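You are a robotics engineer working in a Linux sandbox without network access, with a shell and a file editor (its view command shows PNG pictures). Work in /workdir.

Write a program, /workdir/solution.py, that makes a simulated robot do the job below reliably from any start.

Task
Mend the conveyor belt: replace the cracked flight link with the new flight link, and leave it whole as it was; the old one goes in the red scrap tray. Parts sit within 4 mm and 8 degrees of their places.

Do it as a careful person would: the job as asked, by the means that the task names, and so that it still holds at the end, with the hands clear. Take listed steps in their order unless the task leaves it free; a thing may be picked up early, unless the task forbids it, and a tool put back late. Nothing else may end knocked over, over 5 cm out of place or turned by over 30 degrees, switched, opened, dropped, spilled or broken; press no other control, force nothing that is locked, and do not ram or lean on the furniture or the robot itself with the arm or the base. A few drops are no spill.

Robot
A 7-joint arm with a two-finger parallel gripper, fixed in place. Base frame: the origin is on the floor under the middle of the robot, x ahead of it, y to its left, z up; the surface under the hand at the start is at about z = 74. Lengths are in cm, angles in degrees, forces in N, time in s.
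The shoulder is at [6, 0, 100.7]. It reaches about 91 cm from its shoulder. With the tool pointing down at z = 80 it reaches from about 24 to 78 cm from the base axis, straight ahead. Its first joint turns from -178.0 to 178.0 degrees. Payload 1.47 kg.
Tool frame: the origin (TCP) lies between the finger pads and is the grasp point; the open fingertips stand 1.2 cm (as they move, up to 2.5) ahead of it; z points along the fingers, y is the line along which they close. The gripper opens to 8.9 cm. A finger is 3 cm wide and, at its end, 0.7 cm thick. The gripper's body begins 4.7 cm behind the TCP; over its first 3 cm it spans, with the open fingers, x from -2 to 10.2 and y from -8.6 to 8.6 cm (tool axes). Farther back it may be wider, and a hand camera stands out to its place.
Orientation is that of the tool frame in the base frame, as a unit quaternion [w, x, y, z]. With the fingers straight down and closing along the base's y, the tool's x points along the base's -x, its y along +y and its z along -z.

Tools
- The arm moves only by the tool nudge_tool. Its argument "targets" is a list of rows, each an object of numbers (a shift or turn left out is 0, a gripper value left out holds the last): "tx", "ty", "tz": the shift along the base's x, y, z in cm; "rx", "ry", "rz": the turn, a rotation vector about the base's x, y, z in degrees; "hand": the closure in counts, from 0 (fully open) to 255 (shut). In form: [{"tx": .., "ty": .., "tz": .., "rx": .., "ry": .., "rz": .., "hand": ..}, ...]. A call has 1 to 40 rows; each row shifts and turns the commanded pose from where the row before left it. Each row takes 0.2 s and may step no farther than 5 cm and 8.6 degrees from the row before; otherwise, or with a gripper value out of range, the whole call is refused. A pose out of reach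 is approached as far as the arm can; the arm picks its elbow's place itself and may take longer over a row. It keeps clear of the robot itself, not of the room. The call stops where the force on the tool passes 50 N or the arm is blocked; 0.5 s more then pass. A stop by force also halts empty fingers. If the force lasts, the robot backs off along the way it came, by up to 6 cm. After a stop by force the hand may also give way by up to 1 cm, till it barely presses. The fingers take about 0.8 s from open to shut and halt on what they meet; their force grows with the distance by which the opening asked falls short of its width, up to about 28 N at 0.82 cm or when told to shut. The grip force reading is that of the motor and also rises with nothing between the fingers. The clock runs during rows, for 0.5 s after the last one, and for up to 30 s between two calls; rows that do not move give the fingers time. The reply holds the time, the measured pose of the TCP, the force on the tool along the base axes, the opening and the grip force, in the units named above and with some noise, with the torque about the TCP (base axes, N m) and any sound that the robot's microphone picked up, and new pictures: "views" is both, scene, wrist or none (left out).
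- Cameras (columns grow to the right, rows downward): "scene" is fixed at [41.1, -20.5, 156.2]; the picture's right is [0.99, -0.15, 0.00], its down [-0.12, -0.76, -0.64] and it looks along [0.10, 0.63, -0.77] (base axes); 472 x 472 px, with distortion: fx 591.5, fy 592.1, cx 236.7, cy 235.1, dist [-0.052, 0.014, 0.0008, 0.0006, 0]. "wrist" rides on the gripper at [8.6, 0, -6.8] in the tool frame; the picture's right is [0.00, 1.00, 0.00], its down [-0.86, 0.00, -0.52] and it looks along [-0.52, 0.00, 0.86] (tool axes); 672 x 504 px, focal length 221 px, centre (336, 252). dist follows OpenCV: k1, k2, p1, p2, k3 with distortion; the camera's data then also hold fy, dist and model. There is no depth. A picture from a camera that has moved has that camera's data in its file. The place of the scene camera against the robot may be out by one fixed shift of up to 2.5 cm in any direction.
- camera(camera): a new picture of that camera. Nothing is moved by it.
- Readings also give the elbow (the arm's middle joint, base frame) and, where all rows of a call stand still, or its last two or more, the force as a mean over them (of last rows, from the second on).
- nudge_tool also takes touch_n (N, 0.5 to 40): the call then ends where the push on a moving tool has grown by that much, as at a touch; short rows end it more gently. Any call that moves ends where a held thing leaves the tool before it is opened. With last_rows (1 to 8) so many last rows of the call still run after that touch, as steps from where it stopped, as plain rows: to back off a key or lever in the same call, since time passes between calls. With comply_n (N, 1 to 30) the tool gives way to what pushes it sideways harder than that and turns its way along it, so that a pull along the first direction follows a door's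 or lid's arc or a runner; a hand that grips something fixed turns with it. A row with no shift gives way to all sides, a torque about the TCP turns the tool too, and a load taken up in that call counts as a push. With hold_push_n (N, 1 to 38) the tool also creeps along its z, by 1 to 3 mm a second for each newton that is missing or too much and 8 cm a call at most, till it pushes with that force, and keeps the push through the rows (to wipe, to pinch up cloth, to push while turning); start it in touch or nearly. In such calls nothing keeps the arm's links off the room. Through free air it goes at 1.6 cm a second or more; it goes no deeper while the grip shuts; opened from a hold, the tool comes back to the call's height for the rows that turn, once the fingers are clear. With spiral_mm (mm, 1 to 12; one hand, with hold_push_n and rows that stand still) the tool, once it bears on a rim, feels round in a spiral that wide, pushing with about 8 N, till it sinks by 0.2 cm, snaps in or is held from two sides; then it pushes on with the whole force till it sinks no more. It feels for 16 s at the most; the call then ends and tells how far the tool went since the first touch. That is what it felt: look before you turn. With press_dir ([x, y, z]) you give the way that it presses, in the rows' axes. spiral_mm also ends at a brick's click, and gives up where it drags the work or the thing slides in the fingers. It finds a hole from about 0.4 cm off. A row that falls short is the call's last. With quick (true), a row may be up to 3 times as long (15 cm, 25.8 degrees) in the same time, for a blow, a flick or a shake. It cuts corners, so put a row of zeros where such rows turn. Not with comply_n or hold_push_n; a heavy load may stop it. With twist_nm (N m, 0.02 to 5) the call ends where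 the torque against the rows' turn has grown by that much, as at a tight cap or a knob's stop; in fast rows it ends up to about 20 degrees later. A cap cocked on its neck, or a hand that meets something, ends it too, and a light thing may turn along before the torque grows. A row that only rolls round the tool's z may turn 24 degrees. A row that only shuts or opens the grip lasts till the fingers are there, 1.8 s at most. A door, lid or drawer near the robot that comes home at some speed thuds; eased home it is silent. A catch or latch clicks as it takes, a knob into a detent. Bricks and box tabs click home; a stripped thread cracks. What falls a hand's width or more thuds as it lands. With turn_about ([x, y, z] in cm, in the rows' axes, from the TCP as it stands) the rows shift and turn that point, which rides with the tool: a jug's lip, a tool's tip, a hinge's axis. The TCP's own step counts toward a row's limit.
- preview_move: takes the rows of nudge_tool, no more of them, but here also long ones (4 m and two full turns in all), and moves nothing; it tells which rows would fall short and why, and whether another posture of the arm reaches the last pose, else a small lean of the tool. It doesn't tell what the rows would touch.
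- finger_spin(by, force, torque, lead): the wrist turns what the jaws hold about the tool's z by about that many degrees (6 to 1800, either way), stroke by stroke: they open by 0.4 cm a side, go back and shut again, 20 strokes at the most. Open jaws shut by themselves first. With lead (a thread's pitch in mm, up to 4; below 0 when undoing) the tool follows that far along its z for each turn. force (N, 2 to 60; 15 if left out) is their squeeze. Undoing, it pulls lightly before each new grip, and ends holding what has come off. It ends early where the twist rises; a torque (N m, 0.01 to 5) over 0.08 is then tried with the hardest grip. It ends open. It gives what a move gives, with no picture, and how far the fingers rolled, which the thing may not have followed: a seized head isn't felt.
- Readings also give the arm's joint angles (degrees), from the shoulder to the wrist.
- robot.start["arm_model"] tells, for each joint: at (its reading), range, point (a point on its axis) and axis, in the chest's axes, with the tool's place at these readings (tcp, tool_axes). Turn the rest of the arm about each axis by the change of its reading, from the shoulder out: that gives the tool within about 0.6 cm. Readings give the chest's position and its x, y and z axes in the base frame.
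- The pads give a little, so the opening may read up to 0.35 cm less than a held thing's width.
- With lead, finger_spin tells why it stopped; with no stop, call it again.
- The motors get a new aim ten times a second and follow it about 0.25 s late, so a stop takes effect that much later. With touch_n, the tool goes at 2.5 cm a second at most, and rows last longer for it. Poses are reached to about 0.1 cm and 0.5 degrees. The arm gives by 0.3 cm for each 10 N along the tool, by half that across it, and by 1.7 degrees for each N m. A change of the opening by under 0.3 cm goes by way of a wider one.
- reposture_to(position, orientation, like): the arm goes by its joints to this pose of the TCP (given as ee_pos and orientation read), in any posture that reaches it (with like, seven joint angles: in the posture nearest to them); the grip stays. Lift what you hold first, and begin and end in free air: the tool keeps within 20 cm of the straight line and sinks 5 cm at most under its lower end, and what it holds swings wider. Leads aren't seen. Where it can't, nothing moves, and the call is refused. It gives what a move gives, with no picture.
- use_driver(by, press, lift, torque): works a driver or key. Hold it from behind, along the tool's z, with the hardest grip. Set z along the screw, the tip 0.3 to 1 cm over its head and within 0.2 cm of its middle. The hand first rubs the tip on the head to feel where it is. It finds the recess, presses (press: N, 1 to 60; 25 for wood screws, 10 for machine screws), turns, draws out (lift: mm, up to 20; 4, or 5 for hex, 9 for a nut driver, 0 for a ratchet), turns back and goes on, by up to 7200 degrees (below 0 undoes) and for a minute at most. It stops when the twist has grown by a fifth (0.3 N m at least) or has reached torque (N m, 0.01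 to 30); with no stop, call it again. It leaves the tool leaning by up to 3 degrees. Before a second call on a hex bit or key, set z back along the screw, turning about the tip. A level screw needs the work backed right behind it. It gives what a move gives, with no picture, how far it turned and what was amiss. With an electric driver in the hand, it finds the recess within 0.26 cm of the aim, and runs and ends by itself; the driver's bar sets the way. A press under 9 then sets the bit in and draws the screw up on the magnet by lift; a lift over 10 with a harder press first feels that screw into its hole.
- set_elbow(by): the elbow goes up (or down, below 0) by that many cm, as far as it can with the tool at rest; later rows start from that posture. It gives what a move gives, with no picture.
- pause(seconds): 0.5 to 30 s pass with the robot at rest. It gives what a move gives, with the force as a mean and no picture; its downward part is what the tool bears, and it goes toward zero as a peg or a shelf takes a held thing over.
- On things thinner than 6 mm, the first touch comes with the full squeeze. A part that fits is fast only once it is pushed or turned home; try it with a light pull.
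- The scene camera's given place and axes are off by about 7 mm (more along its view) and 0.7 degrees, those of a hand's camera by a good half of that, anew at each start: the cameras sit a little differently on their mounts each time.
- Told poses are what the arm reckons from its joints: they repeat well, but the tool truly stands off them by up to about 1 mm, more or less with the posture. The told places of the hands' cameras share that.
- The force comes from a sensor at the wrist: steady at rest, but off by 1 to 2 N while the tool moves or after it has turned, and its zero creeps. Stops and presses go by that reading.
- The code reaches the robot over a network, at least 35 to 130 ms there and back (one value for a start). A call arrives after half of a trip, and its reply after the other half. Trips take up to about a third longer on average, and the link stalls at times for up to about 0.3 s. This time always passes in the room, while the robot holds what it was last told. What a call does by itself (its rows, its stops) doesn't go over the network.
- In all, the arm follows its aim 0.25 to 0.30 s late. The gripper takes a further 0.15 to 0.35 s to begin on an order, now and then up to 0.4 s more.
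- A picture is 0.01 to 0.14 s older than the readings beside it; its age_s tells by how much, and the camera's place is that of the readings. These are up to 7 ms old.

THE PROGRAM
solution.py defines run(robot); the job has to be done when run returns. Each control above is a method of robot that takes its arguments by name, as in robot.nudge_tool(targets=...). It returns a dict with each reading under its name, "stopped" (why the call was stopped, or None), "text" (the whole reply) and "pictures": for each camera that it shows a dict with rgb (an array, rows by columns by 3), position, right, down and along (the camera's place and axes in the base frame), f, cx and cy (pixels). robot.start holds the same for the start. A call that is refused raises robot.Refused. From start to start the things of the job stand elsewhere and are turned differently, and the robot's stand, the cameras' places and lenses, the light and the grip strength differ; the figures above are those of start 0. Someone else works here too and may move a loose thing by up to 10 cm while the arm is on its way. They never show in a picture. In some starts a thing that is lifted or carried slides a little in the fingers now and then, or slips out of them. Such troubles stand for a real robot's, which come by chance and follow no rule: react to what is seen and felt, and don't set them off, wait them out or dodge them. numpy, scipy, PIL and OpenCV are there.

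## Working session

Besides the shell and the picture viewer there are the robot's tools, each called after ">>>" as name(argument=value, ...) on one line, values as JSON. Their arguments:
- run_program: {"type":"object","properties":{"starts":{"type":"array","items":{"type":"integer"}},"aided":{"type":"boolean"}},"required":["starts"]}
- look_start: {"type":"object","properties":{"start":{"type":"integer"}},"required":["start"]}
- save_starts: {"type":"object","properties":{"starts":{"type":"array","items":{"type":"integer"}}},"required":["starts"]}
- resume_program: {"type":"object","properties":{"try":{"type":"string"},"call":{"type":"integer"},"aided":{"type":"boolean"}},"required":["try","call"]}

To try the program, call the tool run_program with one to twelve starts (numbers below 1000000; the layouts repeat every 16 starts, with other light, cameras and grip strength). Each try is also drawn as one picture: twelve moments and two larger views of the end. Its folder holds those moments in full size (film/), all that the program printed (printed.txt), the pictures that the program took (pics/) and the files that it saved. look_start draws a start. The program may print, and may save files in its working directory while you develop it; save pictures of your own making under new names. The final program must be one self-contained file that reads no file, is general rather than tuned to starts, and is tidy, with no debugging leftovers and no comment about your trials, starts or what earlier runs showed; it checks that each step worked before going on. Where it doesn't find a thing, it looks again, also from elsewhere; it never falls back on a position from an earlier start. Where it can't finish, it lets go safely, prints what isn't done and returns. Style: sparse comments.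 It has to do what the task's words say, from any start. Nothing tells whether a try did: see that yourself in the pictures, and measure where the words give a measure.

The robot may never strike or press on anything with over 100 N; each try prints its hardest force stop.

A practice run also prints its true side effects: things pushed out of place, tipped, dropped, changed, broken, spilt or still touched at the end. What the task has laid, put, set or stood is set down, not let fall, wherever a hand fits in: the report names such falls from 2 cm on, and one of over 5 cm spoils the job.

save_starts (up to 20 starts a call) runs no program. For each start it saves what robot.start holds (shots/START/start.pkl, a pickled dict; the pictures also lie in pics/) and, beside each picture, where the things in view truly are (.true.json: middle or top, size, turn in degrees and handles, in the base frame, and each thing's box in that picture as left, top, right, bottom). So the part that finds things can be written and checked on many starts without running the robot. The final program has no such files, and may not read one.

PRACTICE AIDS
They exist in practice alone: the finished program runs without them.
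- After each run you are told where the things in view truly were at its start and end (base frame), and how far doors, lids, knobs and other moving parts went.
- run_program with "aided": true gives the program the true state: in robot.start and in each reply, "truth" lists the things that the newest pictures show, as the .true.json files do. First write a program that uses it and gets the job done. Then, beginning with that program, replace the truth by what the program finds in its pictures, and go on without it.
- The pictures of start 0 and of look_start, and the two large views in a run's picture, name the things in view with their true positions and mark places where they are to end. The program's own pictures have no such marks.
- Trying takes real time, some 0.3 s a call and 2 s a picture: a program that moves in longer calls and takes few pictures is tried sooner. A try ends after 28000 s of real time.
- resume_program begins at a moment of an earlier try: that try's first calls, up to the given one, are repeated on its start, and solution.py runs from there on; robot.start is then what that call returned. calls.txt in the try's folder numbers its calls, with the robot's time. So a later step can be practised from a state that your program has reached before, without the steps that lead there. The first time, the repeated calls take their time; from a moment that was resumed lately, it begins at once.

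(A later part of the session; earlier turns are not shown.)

```bash
cd /workdir && cat src/a_geom.py src/b_vision.py
```

```text
"""Replaces the cracked flight link of a modular conveyor belt.

Lengths are in cm and angles in degrees. In the frames of the belt and its parts,
x runs along the belt, y along the hinges (the rod heads are at -y) and z up.
"""
from contextlib import suppress
from functools import cache, cached_property
from itertools import product
from typing import NamedTuple

import cv2
import numpy as np
from scipy.spatial.transform import Rotation

X, Y, Z = np.eye(3)

TABLE_Z = 74.0
BED_HEIGHT = 3.0
PITCH = 5.0
HALF_WIDTH = 6.0
KNUCKLE = 0.9
FLIGHT_THICKNESS = 0.8
FLIGHT_TOP = 5.4
HEAD_RADIUS = 0.65
HEAD_LENGTH = 2.0
SHAFT_RADIUS = 0.33
SHAFT_LENGTH = 11.9
ROD_Z = 0.85
GROOVE_X = 2.1
GROOVE_Z = 1.6
TRAY_FLOOR = 0.4

BLUE = (85, 95, 200)
FADED = (95, 110, 185)
WHITE = (235, 235, 228)
STEEL = (200, 200, 200)
GREY = (68, 68, 70)
BLACK = (22, 22, 22)
RED = (195, 45, 42)
GREEN = (120, 155, 128)


# Geometry

def turn(axis, degrees):
    return Rotation.from_rotvec(np.multiply(axis, degrees), degrees=True).as_matrix()


def rotation_vector(rotation):
    return Rotation.from_matrix(rotation).as_rotvec(degrees=True)


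def unit(vectors):
    return vectors / np.maximum(np.linalg.norm(vectors, axis=-1, keepdims=True), 1e-9)


def heading(vector):
    return float(np.degrees(np.arctan2(vector[1], vector[0])))


def angle_between(a, b):
    return float(np.degrees(np.arccos(np.clip(unit(a) @ unit(b), -1, 1))))


def wrap(degrees):
    return (degrees + 180) % 360 - 180


class Pose:
    def __init__(self, p=(0, 0, 0), R=None):
        self.p = np.array(p, float)
        self.R = np.eye(3) if R is None else np.array(R, float)

    def __matmul__(self, other):
        if isinstance(other, Pose):
            return Pose(self @ other.p, self.R @ other.R)
        return np.asarray(other, float) @ self.R.T + self.p

    def __add__(self, shift):
        return Pose(self.p + shift, self.R)

    def __sub__(self, shift):
        return Pose(self.p - shift, self.R)

    @property
    def inverse(self):
        return Pose(-self.p @ self.R, self.R.T)

    @property
    def yaw(self):
        return heading(self.R[:, 1]) - 90

    @property
    def tilt(self):
        return angle_between(self.R[:, 2], Z)

    def near(self, other, distance, degrees):
        off = self.inverse @ other
        return np.linalg.norm(off.p) < distance and np.linalg.norm(rotation_vector(off.R)) < degrees


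def flat(x, y, z, yaw=0.0):
    return Pose((x, y, z), turn(Z, yaw))


def raised(pose, z):
    return pose + Z * max(0, z - pose.p[2])


def turn_about(point, axis, degrees):
    return Pose(point, turn(axis, degrees)) @ Pose(point).inverse


# Shapes of the parts

class Prism:
    """A convex, anticlockwise outline in x and z, drawn out along y."""

    def __init__(self, outline, y0, y1, colour, traced=True):
        outline = np.array(outline, float)
        n = len(outline)
        near, far = (np.insert(outline, 1, y, axis=1) for y in (y0, y1))
        sides = unit(np.cross(Y, np.roll(near, -1, axis=0) - near))
        self.colour = np.array(colour, float)
        self.corners = np.vstack([near, far])
        self.normals = np.vstack([sides, -Y, Y])
        self.offsets = np.r_[(sides * near).sum(1), -y0, y1]
        self.centre = self.corners.mean(0)
        self.radius = np.linalg.norm(self.corners - self.centre, axis=1).max()
        self.edges = []
        for i in range(n if traced else 0):
            j = (i + 1) % n
            self.edges += [(near[i], far[i], sides[i - 1], sides[i]),
                           (near[i], near[j], sides[i], -Y), (far[i], far[j], sides[i], Y)]


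class Shape:
    """Prisms, with points along their edges: place, direction and the two faces' normals."""

    def __init__(self, prisms, colour, spacing=0.25):
        self.prisms, self.colour = prisms, colour
        self.corners = np.vstack([prism.corners for prism in prisms])
        self.area = np.ptp(self.corners, axis=0)[:2].prod()
        rows = []
        for a, b, first, second in (edge for prism in prisms for edge in prism.edges):
            count = max(1, round(np.linalg.norm(b - a) / spacing))
            along = unit(b - a)
            rows += [(a + (b - a) * (k + 0.5) / count, along, first, second) for k in range(count)]
        self.samples = np.array(rows).reshape(-1, 4, 3)


def box(x0, x1, y0, y1, z0, z1, colour, traced=True):
    (x0, x1), (y0, y1) = sorted((x0, x1)), sorted((y0, y1))
    return Prism([(x0, z0), (x1, z0), (x1, z1), (x0, z1)], y0, y1, colour, traced)


def arc(x, z, radius, first, last, count):
    angles = np.radians(np.linspace(first, last, count))
    return list(zip(x + radius * np.cos(angles), z + radius * np.sin(angles)))


def link_prisms(colour, flight, x=0.0):
    top, hinge, plate = 2 * KNUCKLE, PITCH / 2, 1.5
    left = arc(x - hinge, KNUCKLE, KNUCKLE, 90, 270, 9) + [(x - plate, 0), (x - plate, top)]
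    right = arc(x + hinge, KNUCKLE, KNUCKLE, -90, 90, 9) + [(x + plate, top), (x + plate, 0)]
    prisms = [box(x - plate, x + plate, -HALF_WIDTH, HALF_WIDTH, 0, top, colour)]
    prisms += [Prism(left, *span, colour) for span in ((-6, -3.65), (-1.15, 1.15), (3.65, 6))]
    prisms += [Prism(right, *span, colour) for span in ((-3.55, -1.25), (1.25, 3.55))]
    if flight:
        half = FLIGHT_THICKNESS / 2
        prisms.append(box(x - half, x + half, -5.58, 5.58, top, FLIGHT_TOP, colour))
    return prisms


def rod_prisms(x=0.0, y=0.0, z=0.0):
    """The origin of a rod lies where the head meets the shaft."""
    steps = ((HEAD_RADIUS, -HEAD_LENGTH, 0, True), (SHAFT_RADIUS, 0, SHAFT_LENGTH - 0.6, True),
             (0.22, SHAFT_LENGTH - 0.6, SHAFT_LENGTH, False))
    return [Prism(arc(x, z, radius, 0, 345, 24), y + y0, y + y1, WHITE, traced)
            for radius, y0, y1, traced in steps]


def bed_prisms():
    return [box(-14.8, 14.8, -6.9, 6.9, -BED_HEIGHT, 0, STEEL, traced=False)] + [
        box(side * 13.46, side * 14.77, -6, 6, 0, 1.18, GREY) for side in (-1, 1)]


def rest_prisms():
    prisms = [box(-4, 4, -4.5, 4.5, 0, 0.5, GREY)]
    for y in (-3.5, 3.5):
        prisms.append(box(-4, 4, y - 0.5, y + 0.5, 0.5, GROOVE_Z, GREY))
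        prisms += [box(*span, y - 0.5, y + 0.5, GROOVE_Z, 2.2, GREY)
                   for span in ((-4, -2.73), (-1.47, 1.47), (2.73, 4))]
    return prisms


def tray_prisms():
    section = [(-6, 0), (6, 0), (6.5, 4), (-6.5, 4)]
    walls = ([(-6, 0), (-5.7, 0), (-6.2, 4), (-6.5, 4)], [(5.7, 0), (6, 0), (6.5, 4), (6.2, 4)])
    return ([Prism(wall, -9.35, 9.35, RED) for wall in walls]
            + [Prism(section, *span, RED) for span in ((-9.35, -9.05), (9.05, 9.35))]
            + [box(-5.9, 5.9, -9.2, 9.2, 0, TRAY_FLOOR, RED, traced=False)])


def fingertip(gap):
    """How far the fingertips stand ahead of the TCP."""
    return float(np.interp(gap, (0, 1.3, 3, 5, 7, 8.9), (2.55, 2.52, 2.42, 2.18, 1.77, 1.2)))


@cache
def hand_shape(gap, margin=0.0):
    """The hull of the hand, in the tool's frame."""
    half, tip = gap / 2, fingertip(gap)
    spans = [(-4.3, 4, -6.8, 6.8, -30, -5.4), (4, 11.5, -3.8, 3.8, -13, -5.4)]
    for side in (-1, 1):
        spans += [(-1.5, 1.5, side * half, side * (half + 0.8), tip - 0.8, tip),
                  (-1.5, 1.5, side * half, side * (half + 1.5), tip - 5, tip - 0.8),
                  (-1.8, 2, side * half, side * (half + 2.7), -12, tip - 4.1),
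                  (-1.8, 1.8, side * half, side * (5.8 + 0.7 * half), -12, tip - 5.6)]
    spans = np.sort(np.reshape(spans, (-1, 3, 2))) + (-margin, margin)
    return Shape([box(*span.ravel(), BLACK, traced=not margin) for span in spans], "dark", 0.7)


BED = Shape(bed_prisms(), "white")
CHAIN = Shape([prism for k in range(-2, 3)
               for prism in link_prisms(BLUE if k else FADED, k == 0, k * PITCH)], "blue", 0.4)
BELT = Shape(BED.prisms + CHAIN.prisms + [rod_prisms(k * PITCH, -HALF_WIDTH, ROD_Z)[0]
                                          for k in (-1.5, -0.5, 0.5, 1.5)], "blue", 0.4)
FLAT_LINK = Shape(link_prisms(BLUE, False), "blue")
NEW_LINK = Shape(link_prisms(BLUE, True), "blue")
OLD_LINK = Shape(link_prisms(FADED, True), "blue")
ROD = Shape(rod_prisms(), "white", 0.15)
REST = Shape(rest_prisms(), "dark")
TRAY = Shape(tray_prisms(), "red", 0.5)


class Body:
    def __init__(self, shape, pose, name=""):
        self.shape, self.pose, self.name = shape, pose, name

    @property
    def corners(self):
        return self.pose @ self.shape.corners

    def depth(self, points):
        """How deep the deepest of the points lies inside; below 0 if all are outside."""
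        local = self.pose.inverse @ np.atleast_2d(points)
        return max((prism.offsets - local @ prism.normals.T).min(1).max()
                   for prism in self.shape.prisms)


# Pictures

DBG = []  # DEV


class Mount:
    """How a camera truly sits against its told place."""

    def __init__(self):
        self.pose = Pose()


def balanced(rgb):
    """Takes out brightness and colour cast, going by the green bench."""
    pixels = cv2.blur(rgb, (5, 5))[::4, ::4].reshape(-1, 3)
    red, green, blue = pixels.T
    bench = pixels[(green > 1.1 * red) & (green > 1.02 * blue) & (green > 45)]
    if len(bench) < 30:
        return rgb
    return rgb * (GREEN / np.median(bench, axis=0)).astype(np.float32)


class View:
    def __init__(self, picture, mount, blinds=()):
        self.rgb = balanced(np.asarray(picture["rgb"], np.float32))
        self.height, self.width = self.rgb.shape[:2]
        axes = np.column_stack([picture[key] for key in ("right", "down", "along")])
        self.told = Pose(picture["position"], Rotation.from_matrix(axes).as_matrix())
        self.focal = np.array([picture["f"], picture.get("fy", picture["f"])])
        self.centre = np.array([picture["cx"], picture["cy"]])
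        self.radial = np.array(picture.get("dist", (0, 0)))[:2]
        self.mount = mount
        self.blinds = list(blinds)

    @property
    def pose(self):
        return self.told @ self.mount.pose

    def _stretch(self, xy):
        r2 = np.minimum((xy ** 2).sum(-1, keepdims=True), 2)
        return 1 + self.radial[0] * r2 + self.radial[1] * r2 ** 2

    def project(self, points):
        local = self.pose.inverse @ points
        xy = local[..., :2] / np.maximum(local[..., 2:], 0.5)
        return xy * self._stretch(xy) * self.focal + self.centre

    def rays(self, pixels):
        seen = xy = (np.asarray(pixels, float) - self.centre) / self.focal
        for _ in range(3):
            xy = seen / self._stretch(xy)
        return unit(np.insert(xy, 2, 1, axis=-1)) @ self.pose.R.T

    def on_level(self, pixels, z):
        rays, eye = self.rays(pixels), self.pose.p
        return eye + rays * (z - eye[2]) / np.minimum(rays[..., 2:], -0.02)

    def frames(self, pixels, margin=2):
        limit = np.array([self.width, self.height]) - 1 - margin
        return ((pixels >= margin) & (pixels <= limit)).all(-1)

    def sample(self, pixels):
        grid = pixels.astype(np.float32)
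        return cv2.remap(self.rgb, grid[..., 0], grid[..., 1], cv2.INTER_CUBIC,
                         borderMode=cv2.BORDER_REPLICATE)

    @cached_property
    def colours(self):
        red, green, blue = cv2.split(cv2.GaussianBlur(self.rgb, (0, 0), 0.7))
        bench = (green > 1.14 * red) & (green > 1.08 * blue) & (green > 30)
        blues = (blue > 1.22 * green + 3) & (blue > 0.7 * red)
        reds = (red > 1.25 * green + 10) & (red > 1.25 * blue + 10)
        plain = ~(bench | blues | reds)
        return {"bench": bench, "blue": blues, "red": reds,
                "dark": plain & (green < 115), "white": plain & (red > 140)}

    @cached_property
    def hidden(self):
        grid = np.stack(np.meshgrid(np.arange(1.5, self.width, 4),
                                    np.arange(1.5, self.height, 4)), axis=-1)
        depth = cast(self.pose.p, self.rays(grid.reshape(-1, 2)), self.blinds)[0]
        coarse = np.isfinite(depth).reshape(grid.shape[:2]).astype(np.uint8)
        return grown(cv2.resize(coarse, (self.width, self.height)), 2)

    def shows_bench(self, points):
        """Which of the points show nothing around them but the bench or a link."""
        bare = ~grown(~grown(self.colours["bench"] | self.colours["blue"], 3), 11)
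        pixels = self.project(points).astype(np.float32)[None]
        return cv2.remap(bare.view(np.uint8), pixels, None, cv2.INTER_NEAREST)[0] > 0

    def silhouette(self, bodies):
        mask = np.zeros((self.height, self.width), np.uint8)
        for body in bodies:
            corners = body.corners
            pixels = np.round(16 * self.project(corners).clip(-9000, 9000)).astype(np.int32)
            ahead = (self.pose.inverse @ corners)[:, 2] > 0.5
            cuts = np.cumsum([len(prism.corners) for prism in body.shape.prisms])[:-1]
            for part, shown in zip(np.split(pixels, cuts), np.split(ahead, cuts)):
                if shown.all():
                    cv2.fillConvexPoly(mask, cv2.convexHull(part), 1, shift=4)
        return mask.view(bool)

    def unexplained(self, colour, known):
        """Where the colour shows though none of the bodies, listed from below, has it there."""
        expected = np.zeros_like(self.hidden)
        for body in known:
            expected[self.silhouette([body])] = body.shape.colour == colour
        return self.colours[colour] & ~grown(expected, 3) & ~self.hidden


def grown(mask, pixels):
    disc = cv2.getStructuringElement(cv2.MORPH_ELLIPSE, (2 * pixels + 1,) * 2)
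    return cv2.dilate(mask.astype(np.uint8), disc) > 0


def centroid(mask):
    moments = cv2.moments(mask.view(np.uint8), binaryImage=True)
    return np.array([moments["m10"], moments["m01"]]) / max(moments["m00"], 1)


def cast(eye, rays, bodies):
    """Distance to what each ray meets first, and its expected colour."""
    depth = np.full(len(rays), np.inf)
    colour = np.tile(np.array(GREEN, float), (len(rays), 1))
    for body in bodies:
        origin, local = body.pose.inverse @ eye, rays @ body.pose.R
        for prism in body.shape.prisms:
            offset = prism.centre - origin
            near = np.flatnonzero((local @ offset) ** 2 >= offset @ offset - prism.radius ** 2)
            if not len(near):
                continue
            slope = local[near] @ prism.normals.T + 1e-12
            reach = (prism.offsets - prism.normals @ origin) / slope
            entries = np.where(slope < 0, reach, -np.inf)
            enter, leave = entries.max(1), np.where(slope > 0, reach, np.inf).min(1)
            hit = (enter > 0) & (enter < leave) & (enter < depth[near])
            upward = (prism.normals @ body.pose.R[2])[entries[hit].argmax(1)]
            shade = 0.15 if prism.colour.min() > 150 else 0.5
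            depth[near[hit]] = enter[hit]
            colour[near[hit]] = np.outer(1 - shade * (1 - upward.clip(0)), prism.colour)
    return depth, colour


class Edges:
    """The edges of a body that a view should show, and where the picture has them."""

    def __init__(self, view, body, others, search):
        self.view, self.body = view, body
        eye = view.pose.p
        local, along, first, second = body.shape.samples.transpose(1, 0, 2)
        sight = unit(body.pose.inverse @ eye - local)
        facing = np.array([(sight * first).sum(1), (sight * second).sum(1)])
        crease = ((first * second).sum(1) < 0.5) & (facing.min(0) > 0.15)
        keep = ((facing.max(0) > 0) & (facing.min(0) <= 0)) | crease
        keep &= view.frames(view.project(body.pose @ local), 3)
        local, along = local[keep], along[keep]

        points = body.pose @ local
        rays, distance = unit(points - eye), np.linalg.norm(points - eye, axis=1)
        bodies = [body] + [other for other in others if other is not body]
        keep = cast(eye, rays, bodies + view.blinds)[0] > distance - 0.08
        local, along = local[keep], along[keep]

        pixels = view.project(body.pose @ local)
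        normal = unit(view.project(body.pose @ (local + 0.05 * along)) - pixels) @ [[0, 1], [-1, 0]]
        sides = view.rays(np.vstack([pixels + 1.2 * normal, pixels - 1.2 * normal]))
        ahead, behind = np.split(cast(eye, sides, bodies)[1], 2)
        contrast = ahead - behind
        contrast -= 0.6 * contrast.mean(1, keepdims=True)
        keep = np.linalg.norm(contrast, axis=1) > 18
        self.local, self.normal, self.seen = local[keep], normal[keep], pixels[keep]
        self.weight = np.zeros(len(self.local))
        if len(self.local):
            self._match(contrast[keep], search)

    def _match(self, contrast, search):
        steps = np.arange(-search - 1.5, search + 1.6, 0.5)
        strip = self.view.sample(self.seen[:, None] + steps[:, None] * self.normal[:, None])
        profile = np.einsum("nsc,nc->ns", strip, unit(contrast))
        slope = (profile[:, 4:] + profile[:, 3:-1] - profile[:, 1:-3] - profile[:, :-4]) / 2
        before, here, after, steps = slope[:, :-2], slope[:, 1:-1], slope[:, 2:], steps[3:-3]
        merit = here * ((here >= before) & (here > after)) / (1 + (steps / search) ** 2)
        pick = np.arange(len(here)), merit.argmax(1)
        bend = np.maximum(2 * here[pick] - before[pick] - after[pick], 1e-6)
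        shift = steps[pick[1]] + (0.25 * (after[pick] - before[pick]) / bend).clip(-0.5, 0.5)
        self.seen = self.seen + shift[:, None] * self.normal
        self.weight = ((merit[pick] - 5) / 25).clip(0, 1)

    def errors(self):
        return ((self.view.project(self.body.pose @ self.local) - self.seen) * self.normal).sum(1)

    def jacobian(self, item):
        """Change of the errors with a shift and a turn of a body or mount, in its own axes."""
        if item is not self.body and item is not self.view.mount:
            return np.zeros((len(self.local), 6))
        points = self.body.pose @ self.local
        moved = self.view.project(points + 1e-3 * np.eye(3)[:, None]) - self.view.project(points)
        gradient = 1e3 * (moved * self.normal).sum(2).T
        frame, sign = (item.pose, 1) if item is self.body else (self.view.pose, -1)
        moment = np.radians(np.cross(points - frame.p, gradient))
        return sign * np.hstack([gradient @ frame.R, moment @ frame.R])


def fit(sightings, freedom, others=(), searches=(6, 3, 2)):
    """Moves bodies and mounts till their edges lie on those in the pictures.

    sightings: pairs of a view and a body. freedom: for each thing that may move, how far
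    it may be off in its six axes. Returns the share of the expected edges that were found.
    """
    items = list(freedom)
    stiffness = 1 / np.maximum(np.concatenate([freedom[item] for item in items]), 1e-4) ** 2
    travelled = np.zeros(len(stiffness))
    for search in searches:
        groups = [Edges(view, body, others, search) for view, body in sightings]
        groups = [edges for edges in groups if len(edges.local)]
        if sum(len(edges.local) for edges in groups) < 12:
            return 0.0
        trust = np.concatenate([edges.weight for edges in groups])
        jacobian = np.block([[edges.jacobian(item) for item in items] for edges in groups])
        for scale in search * np.array([1, 0.6, 0.4, 0.3, 0.3]):
            errors = np.concatenate([edges.errors() for edges in groups])
            weighted = jacobian.T * (trust / (1 + (errors / scale) ** 2) ** 1.5)
            step = -np.linalg.solve(weighted @ jacobian + np.diag(stiffness),
                                    weighted @ errors + stiffness * travelled)
            travelled += step
            for item, part in zip(items, step.reshape(-1, 6)):
                item.pose = item.pose @ Pose(part[:3], turn(part[3:], 1))
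    errors = np.concatenate([edges.errors() for edges in groups])
    return float(np.mean((abs(errors) < 1) & (trust > 0.1)))


def blobs(view, mask, known, level, smallest, largest):
    """Patches of a mask that lie on the bench or on known things, of about that many square cm."""
    ground = view.colours["bench"] | view.silhouette(known)
    count, labels, stats, centres = cv2.connectedComponentsWithStats(
        grown(mask, 1).view(np.uint8))
    for k in 1 + np.argsort(-stats[1:, cv2.CC_STAT_AREA])[:25]:
        place = view.on_level(centres[k], level)
        local = view.pose.inverse @ place
        patch = mask & (labels == k)
        area = patch.sum() * local[2] ** 3 / np.linalg.norm(local) / view.focal.prod()
        if smallest < area < largest and np.hypot(*place[:2]) < 115:
            rim = grown(patch, 14) & ~grown(patch, 4) & ~view.hidden
            if rim.any() and ground[rim].mean() > 0.12:
                yield patch


def overlap(view, body, patch, open_area):
    drawn = view.silhouette([body]) & open_area
    return np.count_nonzero(drawn & patch) / max(np.count_nonzero(drawn | patch), 1)


def find_standing(view, shape, foot, known=()):
    """The upright pose of this shape that best explains a patch of its colour, or None."""
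    level = foot + shape.corners[:, 2].max() / 2
    open_area = ~(view.hidden | grown(view.silhouette(known), 3))
    mask = view.colours[shape.colour] & open_area
    found = []
    for patch in blobs(view, mask, known, level, 0.15 * shape.area, 1.6 * shape.area):
        middle = view.on_level(centroid(patch), level)
        guesses = []
        for yaw in range(0, 360, 12):
            body = Body(shape, flat(*middle[:2], foot, yaw))
            for _ in range(2):
                drawn = view.silhouette([body]) & open_area
                if drawn.any():
                    body.pose += middle - view.on_level(centroid(drawn), level)
            guesses.append((overlap(view, body, patch, open_area), body))
        scores = np.array([score for score, _ in guesses])
        peaks = (scores >= np.roll(scores, 1)) & (scores >= np.roll(scores, -1))
        for k in np.argsort(-scores * peaks)[:4]:
            body = guesses[k][1]
            if peaks[k] and scores[k] > 0.45:
                share = fit([(view, body)], {body: (3, 3, 1, 0, 0, 20)}, known, (8, 4, 2))
                found.append((share + overlap(view, body, patch, open_area), body))
                body.pose.p = view.on_level(view.project(body.pose.p), foot)
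    score, body = max(found, key=lambda pair: pair[0], default=(0, None))
    DBG.append(sorted((round(float(s), 2) for s, _ in found), reverse=True))  # DEV
    return body.pose if score > 1.2 else None


def mismatch(view, body, known):
    """The area in and around a body that has the wrong colour, as a share of its own."""
    drawn = view.silhouette([body])
    excused = grown(view.colours[body.shape.colour], 2) | view.hidden | view.silhouette(known)
    extra = view.unexplained(body.shape.colour, known) & grown(drawn, 10) & ~grown(drawn, 2)
    return min(np.count_nonzero(drawn & ~excused | extra) / max(np.count_nonzero(drawn), 1), 0.6)


def match(views, body, freedom, known, searches=(8, 4, 2)):
    """Fits a body to the views and rates the result, up to 1."""
    share = fit([(view, body) for view in views], {body: freedom}, known, searches)
    wrong = np.mean([mismatch(view, body, known) for view in views])
    DBG.append((round(share, 2), round(float(wrong), 2)))  # DEV
    return share - wrong


def height_map(bodies, floor):
    """A function that tells, for points, the height of what lies on the bench below them."""
    def cells(points):
        return (5 * points[..., :2] + 600).astype(np.float32)

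    heights = np.full((1200, 1200), floor, np.float32)
    parts = [body.pose @ prism.corners for body in bodies for prism in body.shape.prisms]
    for part in sorted(parts, key=lambda corners: corners[:, 2].max()):
        cv2.fillConvexPoly(heights, cv2.convexHull(cells(part)).astype(np.int32), part[:, 2].max())
    heights = cv2.erode(heights, np.ones((5, 5)))
    return lambda points: cv2.remap(heights, cells(points), None, cv2.INTER_NEAREST)


def rough_poses(views, shape, floor, known):
    """Resting poses, at any tilt, in which the shape covers unexplained patches of its colour."""
    def distance(mask, limit):
        return np.minimum(cv2.distanceTransform((~mask).view(np.uint8), cv2.DIST_L2, 3), limit)

    def cost(places, turns):
        points = places[:, None] + probes @ turns.transpose(0, 2, 1)
        clearance = points[..., 2] - ground(points)
        total = 5 * (-clearance).clip(0).mean(1) + 0.3 * clearance.min(1).clip(0)
        for view, chart, marks in charts:
            pixels = view.project(points).astype(np.float32)
            total += cv2.remap(chart, pixels, None, cv2.INTER_LINEAR, borderValue=6).mean(1)
            beyond = (marks - (pixels @ compass).max(1)[:, None]).max(2)
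            total += 0.5 * beyond.clip(0, 8).mean(1)
        return total

    def descend(places, turns, spin, sizes):
        costs = cost(places, turns)
        for stride, size in zip(np.geomspace(1.2, 0.05, len(sizes)), sizes):
            keep = np.argsort(costs)[:int(size)]
            places, turns, costs = places[keep], turns[keep], costs[keep]
            moved = places + random.normal(0, stride, places.shape)
            turned = turn(random.normal(0, spin * stride, places.shape), 1) @ turns
            tried = cost(moved, turned)
            gain = tried < costs
            places[gain], turns[gain], costs[gain] = moved[gain], turned[gain], tried[gain]
        return [Pose(places[k], turns[k]) for k in np.argsort(costs)]

    random = np.random.default_rng(0)
    middle = shape.samples[:, 0].mean(0)
    probes = random.choice(np.vstack([shape.samples[::4, 0], shape.corners]), 110, False) - middle
    compass = np.float32(arc(0, 0, 1, 0, 330, 12)).T
    ground = height_map(known, floor)
    charts, seeds = [], []
    for view in views:
        spare = np.zeros_like(view.hidden)
        for patch in blobs(view, view.unexplained(shape.colour, known), known, floor + 2,
                           0.03 * shape.area, 2.5 * shape.area):
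            spare |= patch
            pixels = random.choice(np.argwhere(patch)[:, ::-1], 300)
            seeds.append(view.on_level(pixels, floor + random.uniform(0, 9, (300, 1))))
        if spare.any():
            chart = (distance(view.colours[shape.colour] | view.hidden, 10)
                     + 0.3 * distance(spare, 1) + 0.03 * distance(spare, 40))
            outline = np.argwhere(spare & grown(~spare, 1))[:, ::-1]
            charts.append((view, chart, np.float32(random.choice(outline, 50)) @ compass))
    if not seeds:
        return []

    places = random.choice(np.vstack(seeds), 6000) + random.normal(0, 1.5, (6000, 3))
    tilts = random.normal(0, (10, 60, 0), (6000, 3)) * random.integers(0, 3, (6000, 1))
    turns = turn(Z, random.uniform(0, 360, (6000, 1))) @ turn(tilts, 1)
    poses = []
    for pose in descend(places, turns, 12, np.geomspace(1500, 150, 120)):
        if len(poses) < 6 and not any(pose.near(other, 1.5, 25) for other in poses):
            poses.append(pose)
    # Outlines tell little about the roll round the long axis or about which end is which.
    rolls = poses[0].R @ turn(Y, np.arange(12, 360, 12)[:, None])
    poses += descend(np.tile(poses[0].p, (len(rolls), 1)), rolls, 0, [len(rolls)] * 120)
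    return [pose @ flat(0, 0, 0, flip) @ Pose(-middle) for pose in poses for flip in (0, 180)]
```

```bash
cd /workdir && cat src/c_arm.py src/d_bench.py
```

```text
# The arm

WIDE_OPEN = 8.9
ROW_KEYS = ("tx", "ty", "tz", "rx", "ry", "rz")
# Fingers down and closing along x, with the hand's camera toward +y.
FINGERS_DOWN = np.array([[0.0, 1, 0], [1, 0, 0], [0, 0, -1]])


class Trouble(Exception):
    """A step that can't be done."""


class OutOfReach(Trouble):
    """A move that fell short without touching anything."""


def downward(x, y, z, pitch=0.0, roll=0.0):
    """A tool pose; with pitch, the fingers point toward +y."""
    return Pose((x, y, z), turn(Y, roll) @ turn(X, pitch) @ FINGERS_DOWN)


def closure(gap):
    return round(255 * (1 - gap / WIDE_OPEN))


class Arm:
    def __init__(self, robot):
        self.robot = robot
        self.reading = robot.start
        self.home = self.pose
        self.mounts = {"wrist": Mount(), "scene": Mount()}
        self.first_view = self.view_of(robot.start["pictures"]["scene"], "scene")
        model = robot.start["arm_model"]
        shoulder, elbow, wrist, flange = np.array(model["point"])[[1, 3, 5, 6]]
        self.shoulder = shoulder + robot.start["chest position"]
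        self.length = np.linalg.norm(elbow - shoulder) + np.linalg.norm(wrist - elbow)
        hand, along = model["tcp"] - wrist, unit(model["tcp"] - flange)
        self.hand_length = hand @ along
        self.hand_offset = np.linalg.norm(np.cross(hand, along))

    @property
    def pose(self):
        w, x, y, z = self.reading["orientation"]
        return Pose(self.reading["ee_pos"], Rotation.from_quat([x, y, z, w]).as_matrix())

    @property
    def gap(self):
        return self.reading["finger_gap"]

    @property
    def wound_up(self):
        return abs(self.reading["joint angles"][2]) > 45

    def azimuth(self, point):
        return heading(point - self.shoulder)

    def reaches(self, pose, spare=1.2):
        x, y, z = pose.inverse @ self.shoulder
        stretch = np.hypot(np.hypot(x, y) - self.hand_offset, z + self.hand_length)
        return stretch < self.length - spare

    def wrist_turn(self, pose):
        """Roughly where the last joint stands at this pose."""
        return wrap(self.azimuth(pose.p) - heading(pose.R[:, 0]))

    def leaned_to_reach(self, pose):
        """The pose, with the fingers pointing as far outward as it takes to get there."""
        axis = unit(np.cross(pose.p - self.shoulder, Z))
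        for lean in range(0, 51, 2):
            leaned = turn_about(pose.p, axis, lean) @ pose
            if self.reaches(leaned):
                return leaned
        while not self.reaches(leaned):
            leaned += np.cross(axis, Z)
        return leaned

    def view_of(self, picture, camera):
        return View(picture, self.mounts[camera], [Body(hand_shape(self.gap, 0.2), self.pose)])

    def look(self, camera="wrist"):
        return self.view_of(self.robot.camera(camera=camera)["pictures"][camera], camera)

    def _path(self, goals, step):
        """Poses a row apart; the wrist turns the way that keeps it within its range."""
        path = [self.pose]
        wrist = self.reading["joint angles"][6]
        wrist += wrap(self.wrist_turn(self.pose) - wrist)
        for goal in goals:
            start = path[-1]
            spin = wrap(heading(goal.R[:, 0]) - heading(start.R[:, 0]))
            wrist += wrap(self.azimuth(goal.p) - self.azimuth(start.p)) - spin
            if abs(wrist) > 186:
                spin, wrist = spin + 360 * np.sign(wrist), wrap(wrist)
            lean = rotation_vector(turn(Z, -spin) @ goal.R @ start.R.T)
            count = int(np.ceil(max(np.linalg.norm(goal.p - start.p) / step,
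                                    (abs(spin) + np.linalg.norm(lean)) / 8, 1)))
            path += [Pose(start.p + share * (goal.p - start.p),
                          turn(Z, share * spin) @ turn(lean, share) @ start.R)
                     for share in np.arange(1, count + 1) / count]
        return path[1:]

    def _rows(self, path):
        """Rows count in hundredths, so each makes up for the rounding of the one before."""
        aim = self.pose
        for pose in path:
            row = np.r_[pose.p - aim.p, rotation_vector(pose.R @ aim.R.T)].round(2)
            aim = Pose(aim.p + row[:3], turn(row[3:], 1) @ aim.R)
            yield dict(zip(ROW_KEYS, row.tolist()))

    def move(self, *goals, step=3.0, gap=None, touch=None):
        """Goes through the poses. False if a touch or a stop ended the move early."""
        path = self._path(goals, step)
        options = {} if touch is None else {"touch_n": touch}
        while path:
            part, path = path[:39], path[39:]
            rows = [*self._rows(part), {}]
            if gap is not None:
                rows[0]["hand"] = closure(gap)
            self.reading = self.robot.nudge_tool(targets=rows, **options)
            if self.reading["stopped"] or not self.pose.near(part[-1], 0.6, 2.5):
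                return False
        return True

    def go(self, *goals, **options):
        """Like move, but the arm has to arrive."""
        arrived = self.move(*goals, **options)
        if not arrived and not self.reading["stopped"] and self.pose.near(goals[-1], 3, 10):
            arrived = self.move(goals[-1], **options)
        if self.reading["stopped"]:
            raise Trouble(self.reading["stopped"])
        if not arrived:
            raise OutOfReach("a place is out of reach")

    def unwind(self):
        """Brings the elbow back in line with the hand, which has to be in free air."""
        like = np.array(self.reading["joint angles"])
        like[::2] = self.azimuth(self.pose.p), 0, 0, self.wrist_turn(self.pose)
        with suppress(self.robot.Refused):
            self.reading = self.robot.reposture_to(position=self.reading["ee_pos"],
                                                   orientation=self.reading["orientation"],
                                                   like=like.tolist())

    def grip(self, gap=0.0):
        self.reading = self.robot.nudge_tool(targets=[{"hand": closure(gap)}, {}, {}, {}])


# Finding and handling things

FLIGHT_GRIP = downward(0, 0, 4.8)
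ROD_GRIP = downward(0, -1.8, 1.85)
BACK = Pose((0, 0, -4))
EMPTY_HEIGHT = 13.5
ROD_CARRY = 6.4
LINK_CARRY = 6.3
NARROW = 2.4
LEAST_GAP = 0.35
TOUCH_OVERRUN = 0.12
ON_ITS_BASE = (1, 1, 0.03, 0.2, 0.2, 10)
ANY_WAY = (1, 1, 1, 10, 10, 10)


class Grasp(NamedTuple):
    cost: float
    grip: Pose
    gap: float
    # How the thing tips as the fingers shut.
    tipped: Pose = Pose()


def link_grasps():
    for flip, shift, pitch, roll in product((0, 180), (0, -2, 2), range(-40, 41, 8),
                                            range(-54, 55, 6)):
        tipped = turn_about((np.sign(roll) * PITCH / 2, 0, KNUCKLE), Y, roll)
        tipped -= X * (tipped @ (0, 0, 4))[0]
        grip = downward(0, shift, FLIGHT_GRIP.p[2] + 0.015 * abs(pitch), pitch)
        cost = 1.5 * abs(roll) + 0.5 * abs(pitch) + 8 * abs(shift) + 0.1 * flip
        yield Grasp(cost, flat(0, 0, 0, flip) @ grip, NARROW + 0.035 * abs(roll), tipped)
    for side, flip, shift, pitch in product((-1, 1), (0, 180), (0, -2.4, 2.4), (0, -25, 25)):
        edge = Pose((side * 3.3, shift, KNUCKLE), turn(Y, side * 90) @ turn(Z, flip))
        cost = 60 + 0.5 * abs(pitch) + 4 * abs(shift) + 0.01 * flip
        yield Grasp(cost, edge @ downward(0, 0, 0, pitch), 3.2)


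def rod_grasps():
    for y, z, pitch, roll in product((-1.8, -2.3, -0.7, 5), (1.85, 2), range(-30, 31, 10),
                                     range(-30, 31, 15)):
        grip = turn_about(y * Y, X, pitch) @ downward(0, y, z)
        cost = 6 * abs(y - ROD_GRIP.p[1]) + z + abs(pitch) + 0.5 * abs(roll)
        yield Grasp(cost, grip, NARROW, Pose(R=turn(Y, roll)))


def unrolled(pose):
    """The pose of a rod, turned about its axis so that x is level."""
    along = pose.R[:, 1]
    across = unit(np.cross(along, Z))
    return Pose(pose.p, np.column_stack([across, along, np.cross(across, along)]))


class Workplace:
    """Knows where the things on the bench are, and takes them up and sets them down."""

    def __init__(self, robot):
        self.arm = Arm(robot)
        self.level = TABLE_Z
        self.held = self.grip = None
        # Points of the bench behind the belt where the foot of the leaflet may be.
        self.unseen = None
        self.bed = Body(BED, None)
        self.tray = Body(TRAY, None, "scrap tray")
        self.rest = Body(REST, None, "rod rest")
        self.rods = {k: Body(ROD, None, "hinge rod") for k in (-3, -1, 1, 3)}
        self.flats = {k: Body(FLAT_LINK, None) for k in (-2, -1, 1, 2)}
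        self.old = Body(OLD_LINK, None, "cracked link")
        self.new = Body(NEW_LINK, None, "new link")

    @property
    def belt(self):
        return self.bed.pose

    def others(self, body=None):
        bodies = (self.bed, self.tray, self.rest, *self.rods.values(), *self.flats.values(),
                  self.old, self.new)
        return [other for other in bodies if other is not body and other.pose]

    def look(self):
        if self.held:
            self.held.pose = self.arm.pose @ self.grip.inverse
        view = self.arm.look()
        self.unseen = self.unseen[~view.shows_bench(self.unseen)]
        return view

    def spot_belt(self):
        arm, foot = self.arm, self.level + BED_HEIGHT
        for swing in (0, 25, -25, 50, -50, -90):
            arm.go(raised(arm.pose, arm.home.p[2]), turn_about(arm.shoulder, Z, swing) @ arm.home)
            for camera in ("scene", "wrist"):
                pose = find_standing(arm.look(camera), CHAIN, foot)
                if pose:
                    arm.go(arm.leaned_to_reach(pose @ downward(0, -10, 19, 15)))
                    pose = find_standing(arm.look(), CHAIN, foot)
                    if pose:
                        return pose
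        raise Trouble("the belt isn't to be seen")

    def measure_belt(self):
        """Finds the belt and how the hand's camera sits, from five views and a touch."""
        arm, mount = self.arm, self.arm.mounts["wrist"]
        belt = Body(BELT, self.spot_belt())
        sightings = [(arm.look(), belt)]
        for yaw, *place in ((60, -4, 11, 10), (-60, -4, 11, 10), (0, -10, 8, 25), (0, -5, 10, 0)):
            arm.go(arm.leaned_to_reach(belt.pose @ flat(0, 0, 0, yaw) @ downward(0, *place)))
            sightings.append((arm.look(), belt))
        freedom = {mount: (0.5, 0.5, 1, 1, 1, 1), belt: (1, 1, 0.5, 0, 0, 2)}
        if fit(sightings, freedom, searches=(10, 6, 3, 2)) < 0.55:
            raise Trouble("the belt doesn't look as it should")

        top = belt.pose @ downward(PITCH, -4, 2 * KNUCKLE + fingertip(0) - TOUCH_OVERRUN)
        arm.go(top + 5 * Z, top + 1.5 * Z, gap=0)
        if arm.move(top - Z, step=0.1, touch=1.5):
            raise Trouble("the belt isn't to be felt")
        belt.pose += Z * (arm.pose.p[2] - top.p[2])
        share = fit(sightings, {**freedom, belt: (1, 1, 0, 0, 0, 2)})
        print('belt', ps(belt.pose), round(share, 2), ps(mount.pose, 0))  # DEV
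        return belt

    def survey(self):
        arm, belt = self.arm, self.measure_belt()
        self.bed.pose = self.old.pose = belt.pose
        self.level = belt.pose.p[2] - BED_HEIGHT
        for k, link in self.flats.items():
            link.pose = belt.pose @ flat(k * PITCH, 0, 0)
        for k, rod in self.rods.items():
            rod.pose = belt.pose @ flat(k * PITCH / 2, -HALF_WIDTH, ROD_Z)

        scene = arm.first_view
        seen = find_standing(scene, CHAIN, belt.pose.p[2])
        if seen:
            scene.mount.pose += (belt.pose.p - seen.p) @ scene.pose.R
            fit([(scene, belt)], {scene.mount: (2, 2, 3, 1, 1, 1)})
        print('scene', ps(scene.mount.pose, 0))  # DEV
        behind = belt.pose @ list(product(range(-30, 36, 2), np.arange(10, 30, 1.5), [-BED_HEIGHT]))
        self.unseen = behind[~scene.shows_bench(behind)]
        for body in (self.tray, self.rest, self.new):
            body.pose = find_standing(scene, body.shape, self.level, [belt])
            if not body.pose:
                self.search(body)
            self.settle(body)

    def settle(self, body):
        """Of the poses that look alike, keeps the plain one."""
        pose = body.pose
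        if body.shape is ROD:
            body.pose = unrolled(pose)
        elif body in (self.tray, self.rest):
            turned = 180 * (pose.R[:, 1] @ self.belt.R[:, 1] < 0)
            body.pose = flat(*pose.p[:2], self.level, pose.yaw + turned)
        elif pose.tilt < 4 and abs(pose.p[2] - self.level) < 0.4:
            body.pose = flat(*pose.p[:2], self.level, pose.yaw)

    def adopt(self, body, guesses, views, freedom, least):
        """Moves the body to the first of the guesses that fit best, if it fits well enough."""
        best, score = None, least
        for guess in guesses:
            trial = Body(body.shape, guess)
            rating = match(views, trial, freedom, self.others(body))
            if rating > score and trial.corners[:, 2].min() > self.level - 1:
                best, score = trial.pose, rating + 0.03
        print('adopt', body.name, sorted(DBG[-len(guesses):], key=lambda d: d[1] - d[0])[:3], best and ps(best))  # DEV
        if best:
            body.pose = best
            if body is not self.held:
                self.settle(body)
        return best is not None

    def track(self, body):
        guesses = [body.pose @ flat(0, y, 0) for y in (0, -0.8, 0.8)]
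        return self.adopt(body, guesses, [self.look()], ON_ITS_BASE, 0.38)

    def search(self, body):
        """Looks for a thing from above: where it last was, then along the bench."""
        stations = [(x, -7, 24, 20) for x in (-25, 0, 25)]
        guesses = []
        if body.pose:
            last = (self.belt.inverse @ body.pose.p)[0]
            stations = sorted([(last, -12, 17, 15), *stations], key=lambda at: abs(at[0] - last))
            guesses = [body.pose @ flat(0, y, 0) for y in (0, -1.5, 1.5)]
        for x, *rest in stations:
            views = []
            for shift in (-11, 0, 11):
                with suppress(OutOfReach):
                    self.travel(self.arm.leaned_to_reach(self.belt @ downward(x + shift, *rest)),
                                gap=None if self.held else WIDE_OPEN)
                views.append(self.look())
            for other in (self.tray, self.rest):
                if other.pose:
                    self.adopt(other, [other.pose], views, ON_ITS_BASE, 0.6)
            rough = rough_poses(views, body.shape, self.level, self.others(body))
            if self.adopt(body, guesses + rough, views, ANY_WAY, 0.4):
                return
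        raise Trouble(f"the {body.name} isn't to be seen")

    def way_out(self, pose, height):
        """From a pose up to a height over the bench, and on till well in front of the leaflet."""
        above = raised(pose, self.level + height)
        return above, above - max(0, (self.belt.inverse @ pose.p)[1] - 1) * self.belt.R[:, 1]

    def travel(self, goal, height=EMPTY_HEIGHT, **options):
        arm = self.arm
        if arm.wound_up and not self.held:
            arm.go(*self.way_out(arm.pose, 25))
            arm.unwind()
        arm.go(*self.way_out(arm.pose, height), *self.way_out(goal, height)[::-1], goal, **options)

    def approach(self, body, hover, **options):
        """Goes to hover() and looks, till the thing is seen to be under the hand."""
        for _ in range(5):
            self.travel(hover(), **options)
            if not self.track(body):
                self.search(body)
            elif hover().near(self.arm.pose, 2.5, 12):
                return
        raise Trouble(f"the {body.name} isn't where it was seen")

    def intrusion(self, pose, gap, obstacles):
        """How deep the hand, open or shut, would reach into the bench or these things."""
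        points = pose @ hand_shape(gap).samples[:, 0]
        low = points[points[:, 2] <= max(self.level + 10, points[:, 2].min())]
        edges = np.vstack([body.pose @ body.shape.samples[:, 0] for body in obstacles])
        edges = edges[np.argsort(np.linalg.norm(edges - pose.p, axis=1))[:1500]]
        leaflet = np.vstack([self.unseen + self.belt.R @ (0, z / 2, z) for z in range(0, 28, 2)])
        return max(self.level + 0.1 - low[:, 2].min(), *(body.depth(low) for body in obstacles),
                   0.3 * Body(hand_shape(gap, 1), pose).depth(leaflet),
                   *(Body(hand_shape(width, 0.2), pose).depth(edges) for width in (0, gap)))

    def choose_grasp(self, body):
        """The plainest grasp that has room, and the tool's pose for it."""
        best, score = None, np.inf
        grasps = rod_grasps() if body.shape is ROD else link_grasps()
        for grasp in sorted(grasps, key=lambda option: option.cost):
            if grasp.cost >= score:
                break
            tool = body.pose @ grasp.tipped @ grasp.grip
            if tool.tilt > 125 and self.arm.reaches(tool) and self.arm.reaches(tool @ BACK):
                cost = grasp.cost + 300 * max(0, self.intrusion(tool, grasp.gap, self.others(body)))
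                if cost < score:
                    best, score = (grasp, tool), cost
        if not best:
            raise Trouble(f"the {body.name} is out of reach")
        self.score = score  # DEV
        return best

    def take(self, body):
        arm = self.arm
        self.approach(body, lambda: self.choose_grasp(body)[1] @ BACK + Z, gap=NARROW)
        grasp, tool = self.choose_grasp(body)
        print('grasp', body.name, ps(body.pose.inverse @ tool @ Pose(R=FINGERS_DOWN), 0), round(grasp.cost), round(self.score))  # DEV
        arm.go(tool @ BACK, gap=grasp.gap)
        arm.move(tool @ Pose((0, 0, -3.3)), tool, step=0.5, touch=4)
        if not arm.pose.near(tool, 0.5, 3):
            raise Trouble(f"something is in the way of the {body.name}")
        arm.grip()
        if not LEAST_GAP < arm.gap < 2.1:
            raise Trouble(f"the fingers missed the {body.name}")
        self.held, self.grip = body, grasp.grip

    def seen_grip(self):
        """The tool's pose on the held thing, as the hand's camera shows it."""
        arm, body, view = self.arm, self.held, self.look()
        if arm.gap < LEAST_GAP:
            raise Trouble(f"the {body.name} has slipped out")
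        if body.shape is ROD:
            slides = [turn_about(1.85 * Z, Y, droop) for droop in (0, 7, -7, -14, -24)]
            freedom = (0.1, 1, 0.3, 5, 0, 0.3)
        else:
            slides = [Pose((x, 0, z)) for x in (0, -0.6, 0.6) for z in (0, 0.7, 1.4)]
            slides += [turn_about(Z, Y, swing) + 0.4 * Z for swing in (-16, -8, 8, 16)]
            freedom = (0.5, 1, 1, 5, 0.5, 0.5)
        guesses = [arm.pose @ slide @ self.grip.inverse for slide in slides]
        if not self.adopt(body, guesses, [view], freedom, 0.3):
            raise Trouble(f"the {body.name} sits askew in the fingers")
        print('held', ps(body.pose.inverse @ arm.pose @ Pose(R=FINGERS_DOWN), 0))  # DEV
        return body.pose.inverse @ arm.pose

    def release(self, play=1.2):
        arm = self.arm
        if self.held:
            self.held.pose, self.held = arm.pose @ self.grip.inverse, None
        arm.grip(min(arm.gap + play, WIDE_OPEN))
        arm.move(arm.pose @ BACK, step=1.5)

    def let_go(self):
        """Sets down whatever the hand holds, right below it, and draws back."""
        arm = self.arm
        if self.held and arm.gap > LEAST_GAP:
            arm.move(arm.pose - Z * (arm.pose.p[2] - self.level - 2), step=0.3, touch=2.5)
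        self.release()

    def stand_afresh(self):
        """Stands the held link on free bench where it can be taken straight from above."""
        def room(pose):
            return -max(body.depth(pose.p) for body in others)

        def suits(spot):
            tools = spot @ leaning @ self.grip, spot @ FLIGHT_GRIP
            return room(spot) > 8 and all(
                arm.reaches(tool, 2) and self.intrusion(tool, 3.6, others) < 0.05 for tool in tools)

        arm, link, others = self.arm, self.held, self.others(self.held)
        here = arm.pose @ self.grip.inverse
        fingers = self.grip.R[:, 2]
        leaning = Pose(R=turn(unit(np.cross(Z, fingers)), max(0, angle_between(fingers, -Z) - 42)))
        leaning -= Z * (leaning @ link.shape.corners)[:, 2].min()
        spots = [flat(*self.belt @ (x, y, -BED_HEIGHT), here.yaw + yaw)
                 for yaw in (0, 90, -90, 180) for x in range(-42, 20, 3) for y in range(-18, 1, 3)]
        spots.sort(key=lambda spot: np.linalg.norm(spot.p - here.p)
                   + 0.03 * abs(wrap(spot.yaw - here.yaw)))
        spot = next(filter(suits, spots), None)
        if not spot:
            raise Trouble("there is no free place on the bench")
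        print('spot', ps(spot))  # DEV
        goal = spot @ leaning @ self.grip
        clear = min(room(Pose(p)) for p in np.linspace(here.p, spot.p, 8)) > 7
        lift = Z * (2 if clear else LINK_CARRY)
        above = arm.pose + np.maximum(lift + Z * (self.level - link.corners[:, 2].min()), 0)
        arm.go(above, above + (spot.p - here.p) * (1, 1, 0), goal + lift, goal + 1.5 * Z, step=2)
        arm.move(goal - 0.8 * Z, step=0.25, touch=2)
        self.release(3)
```

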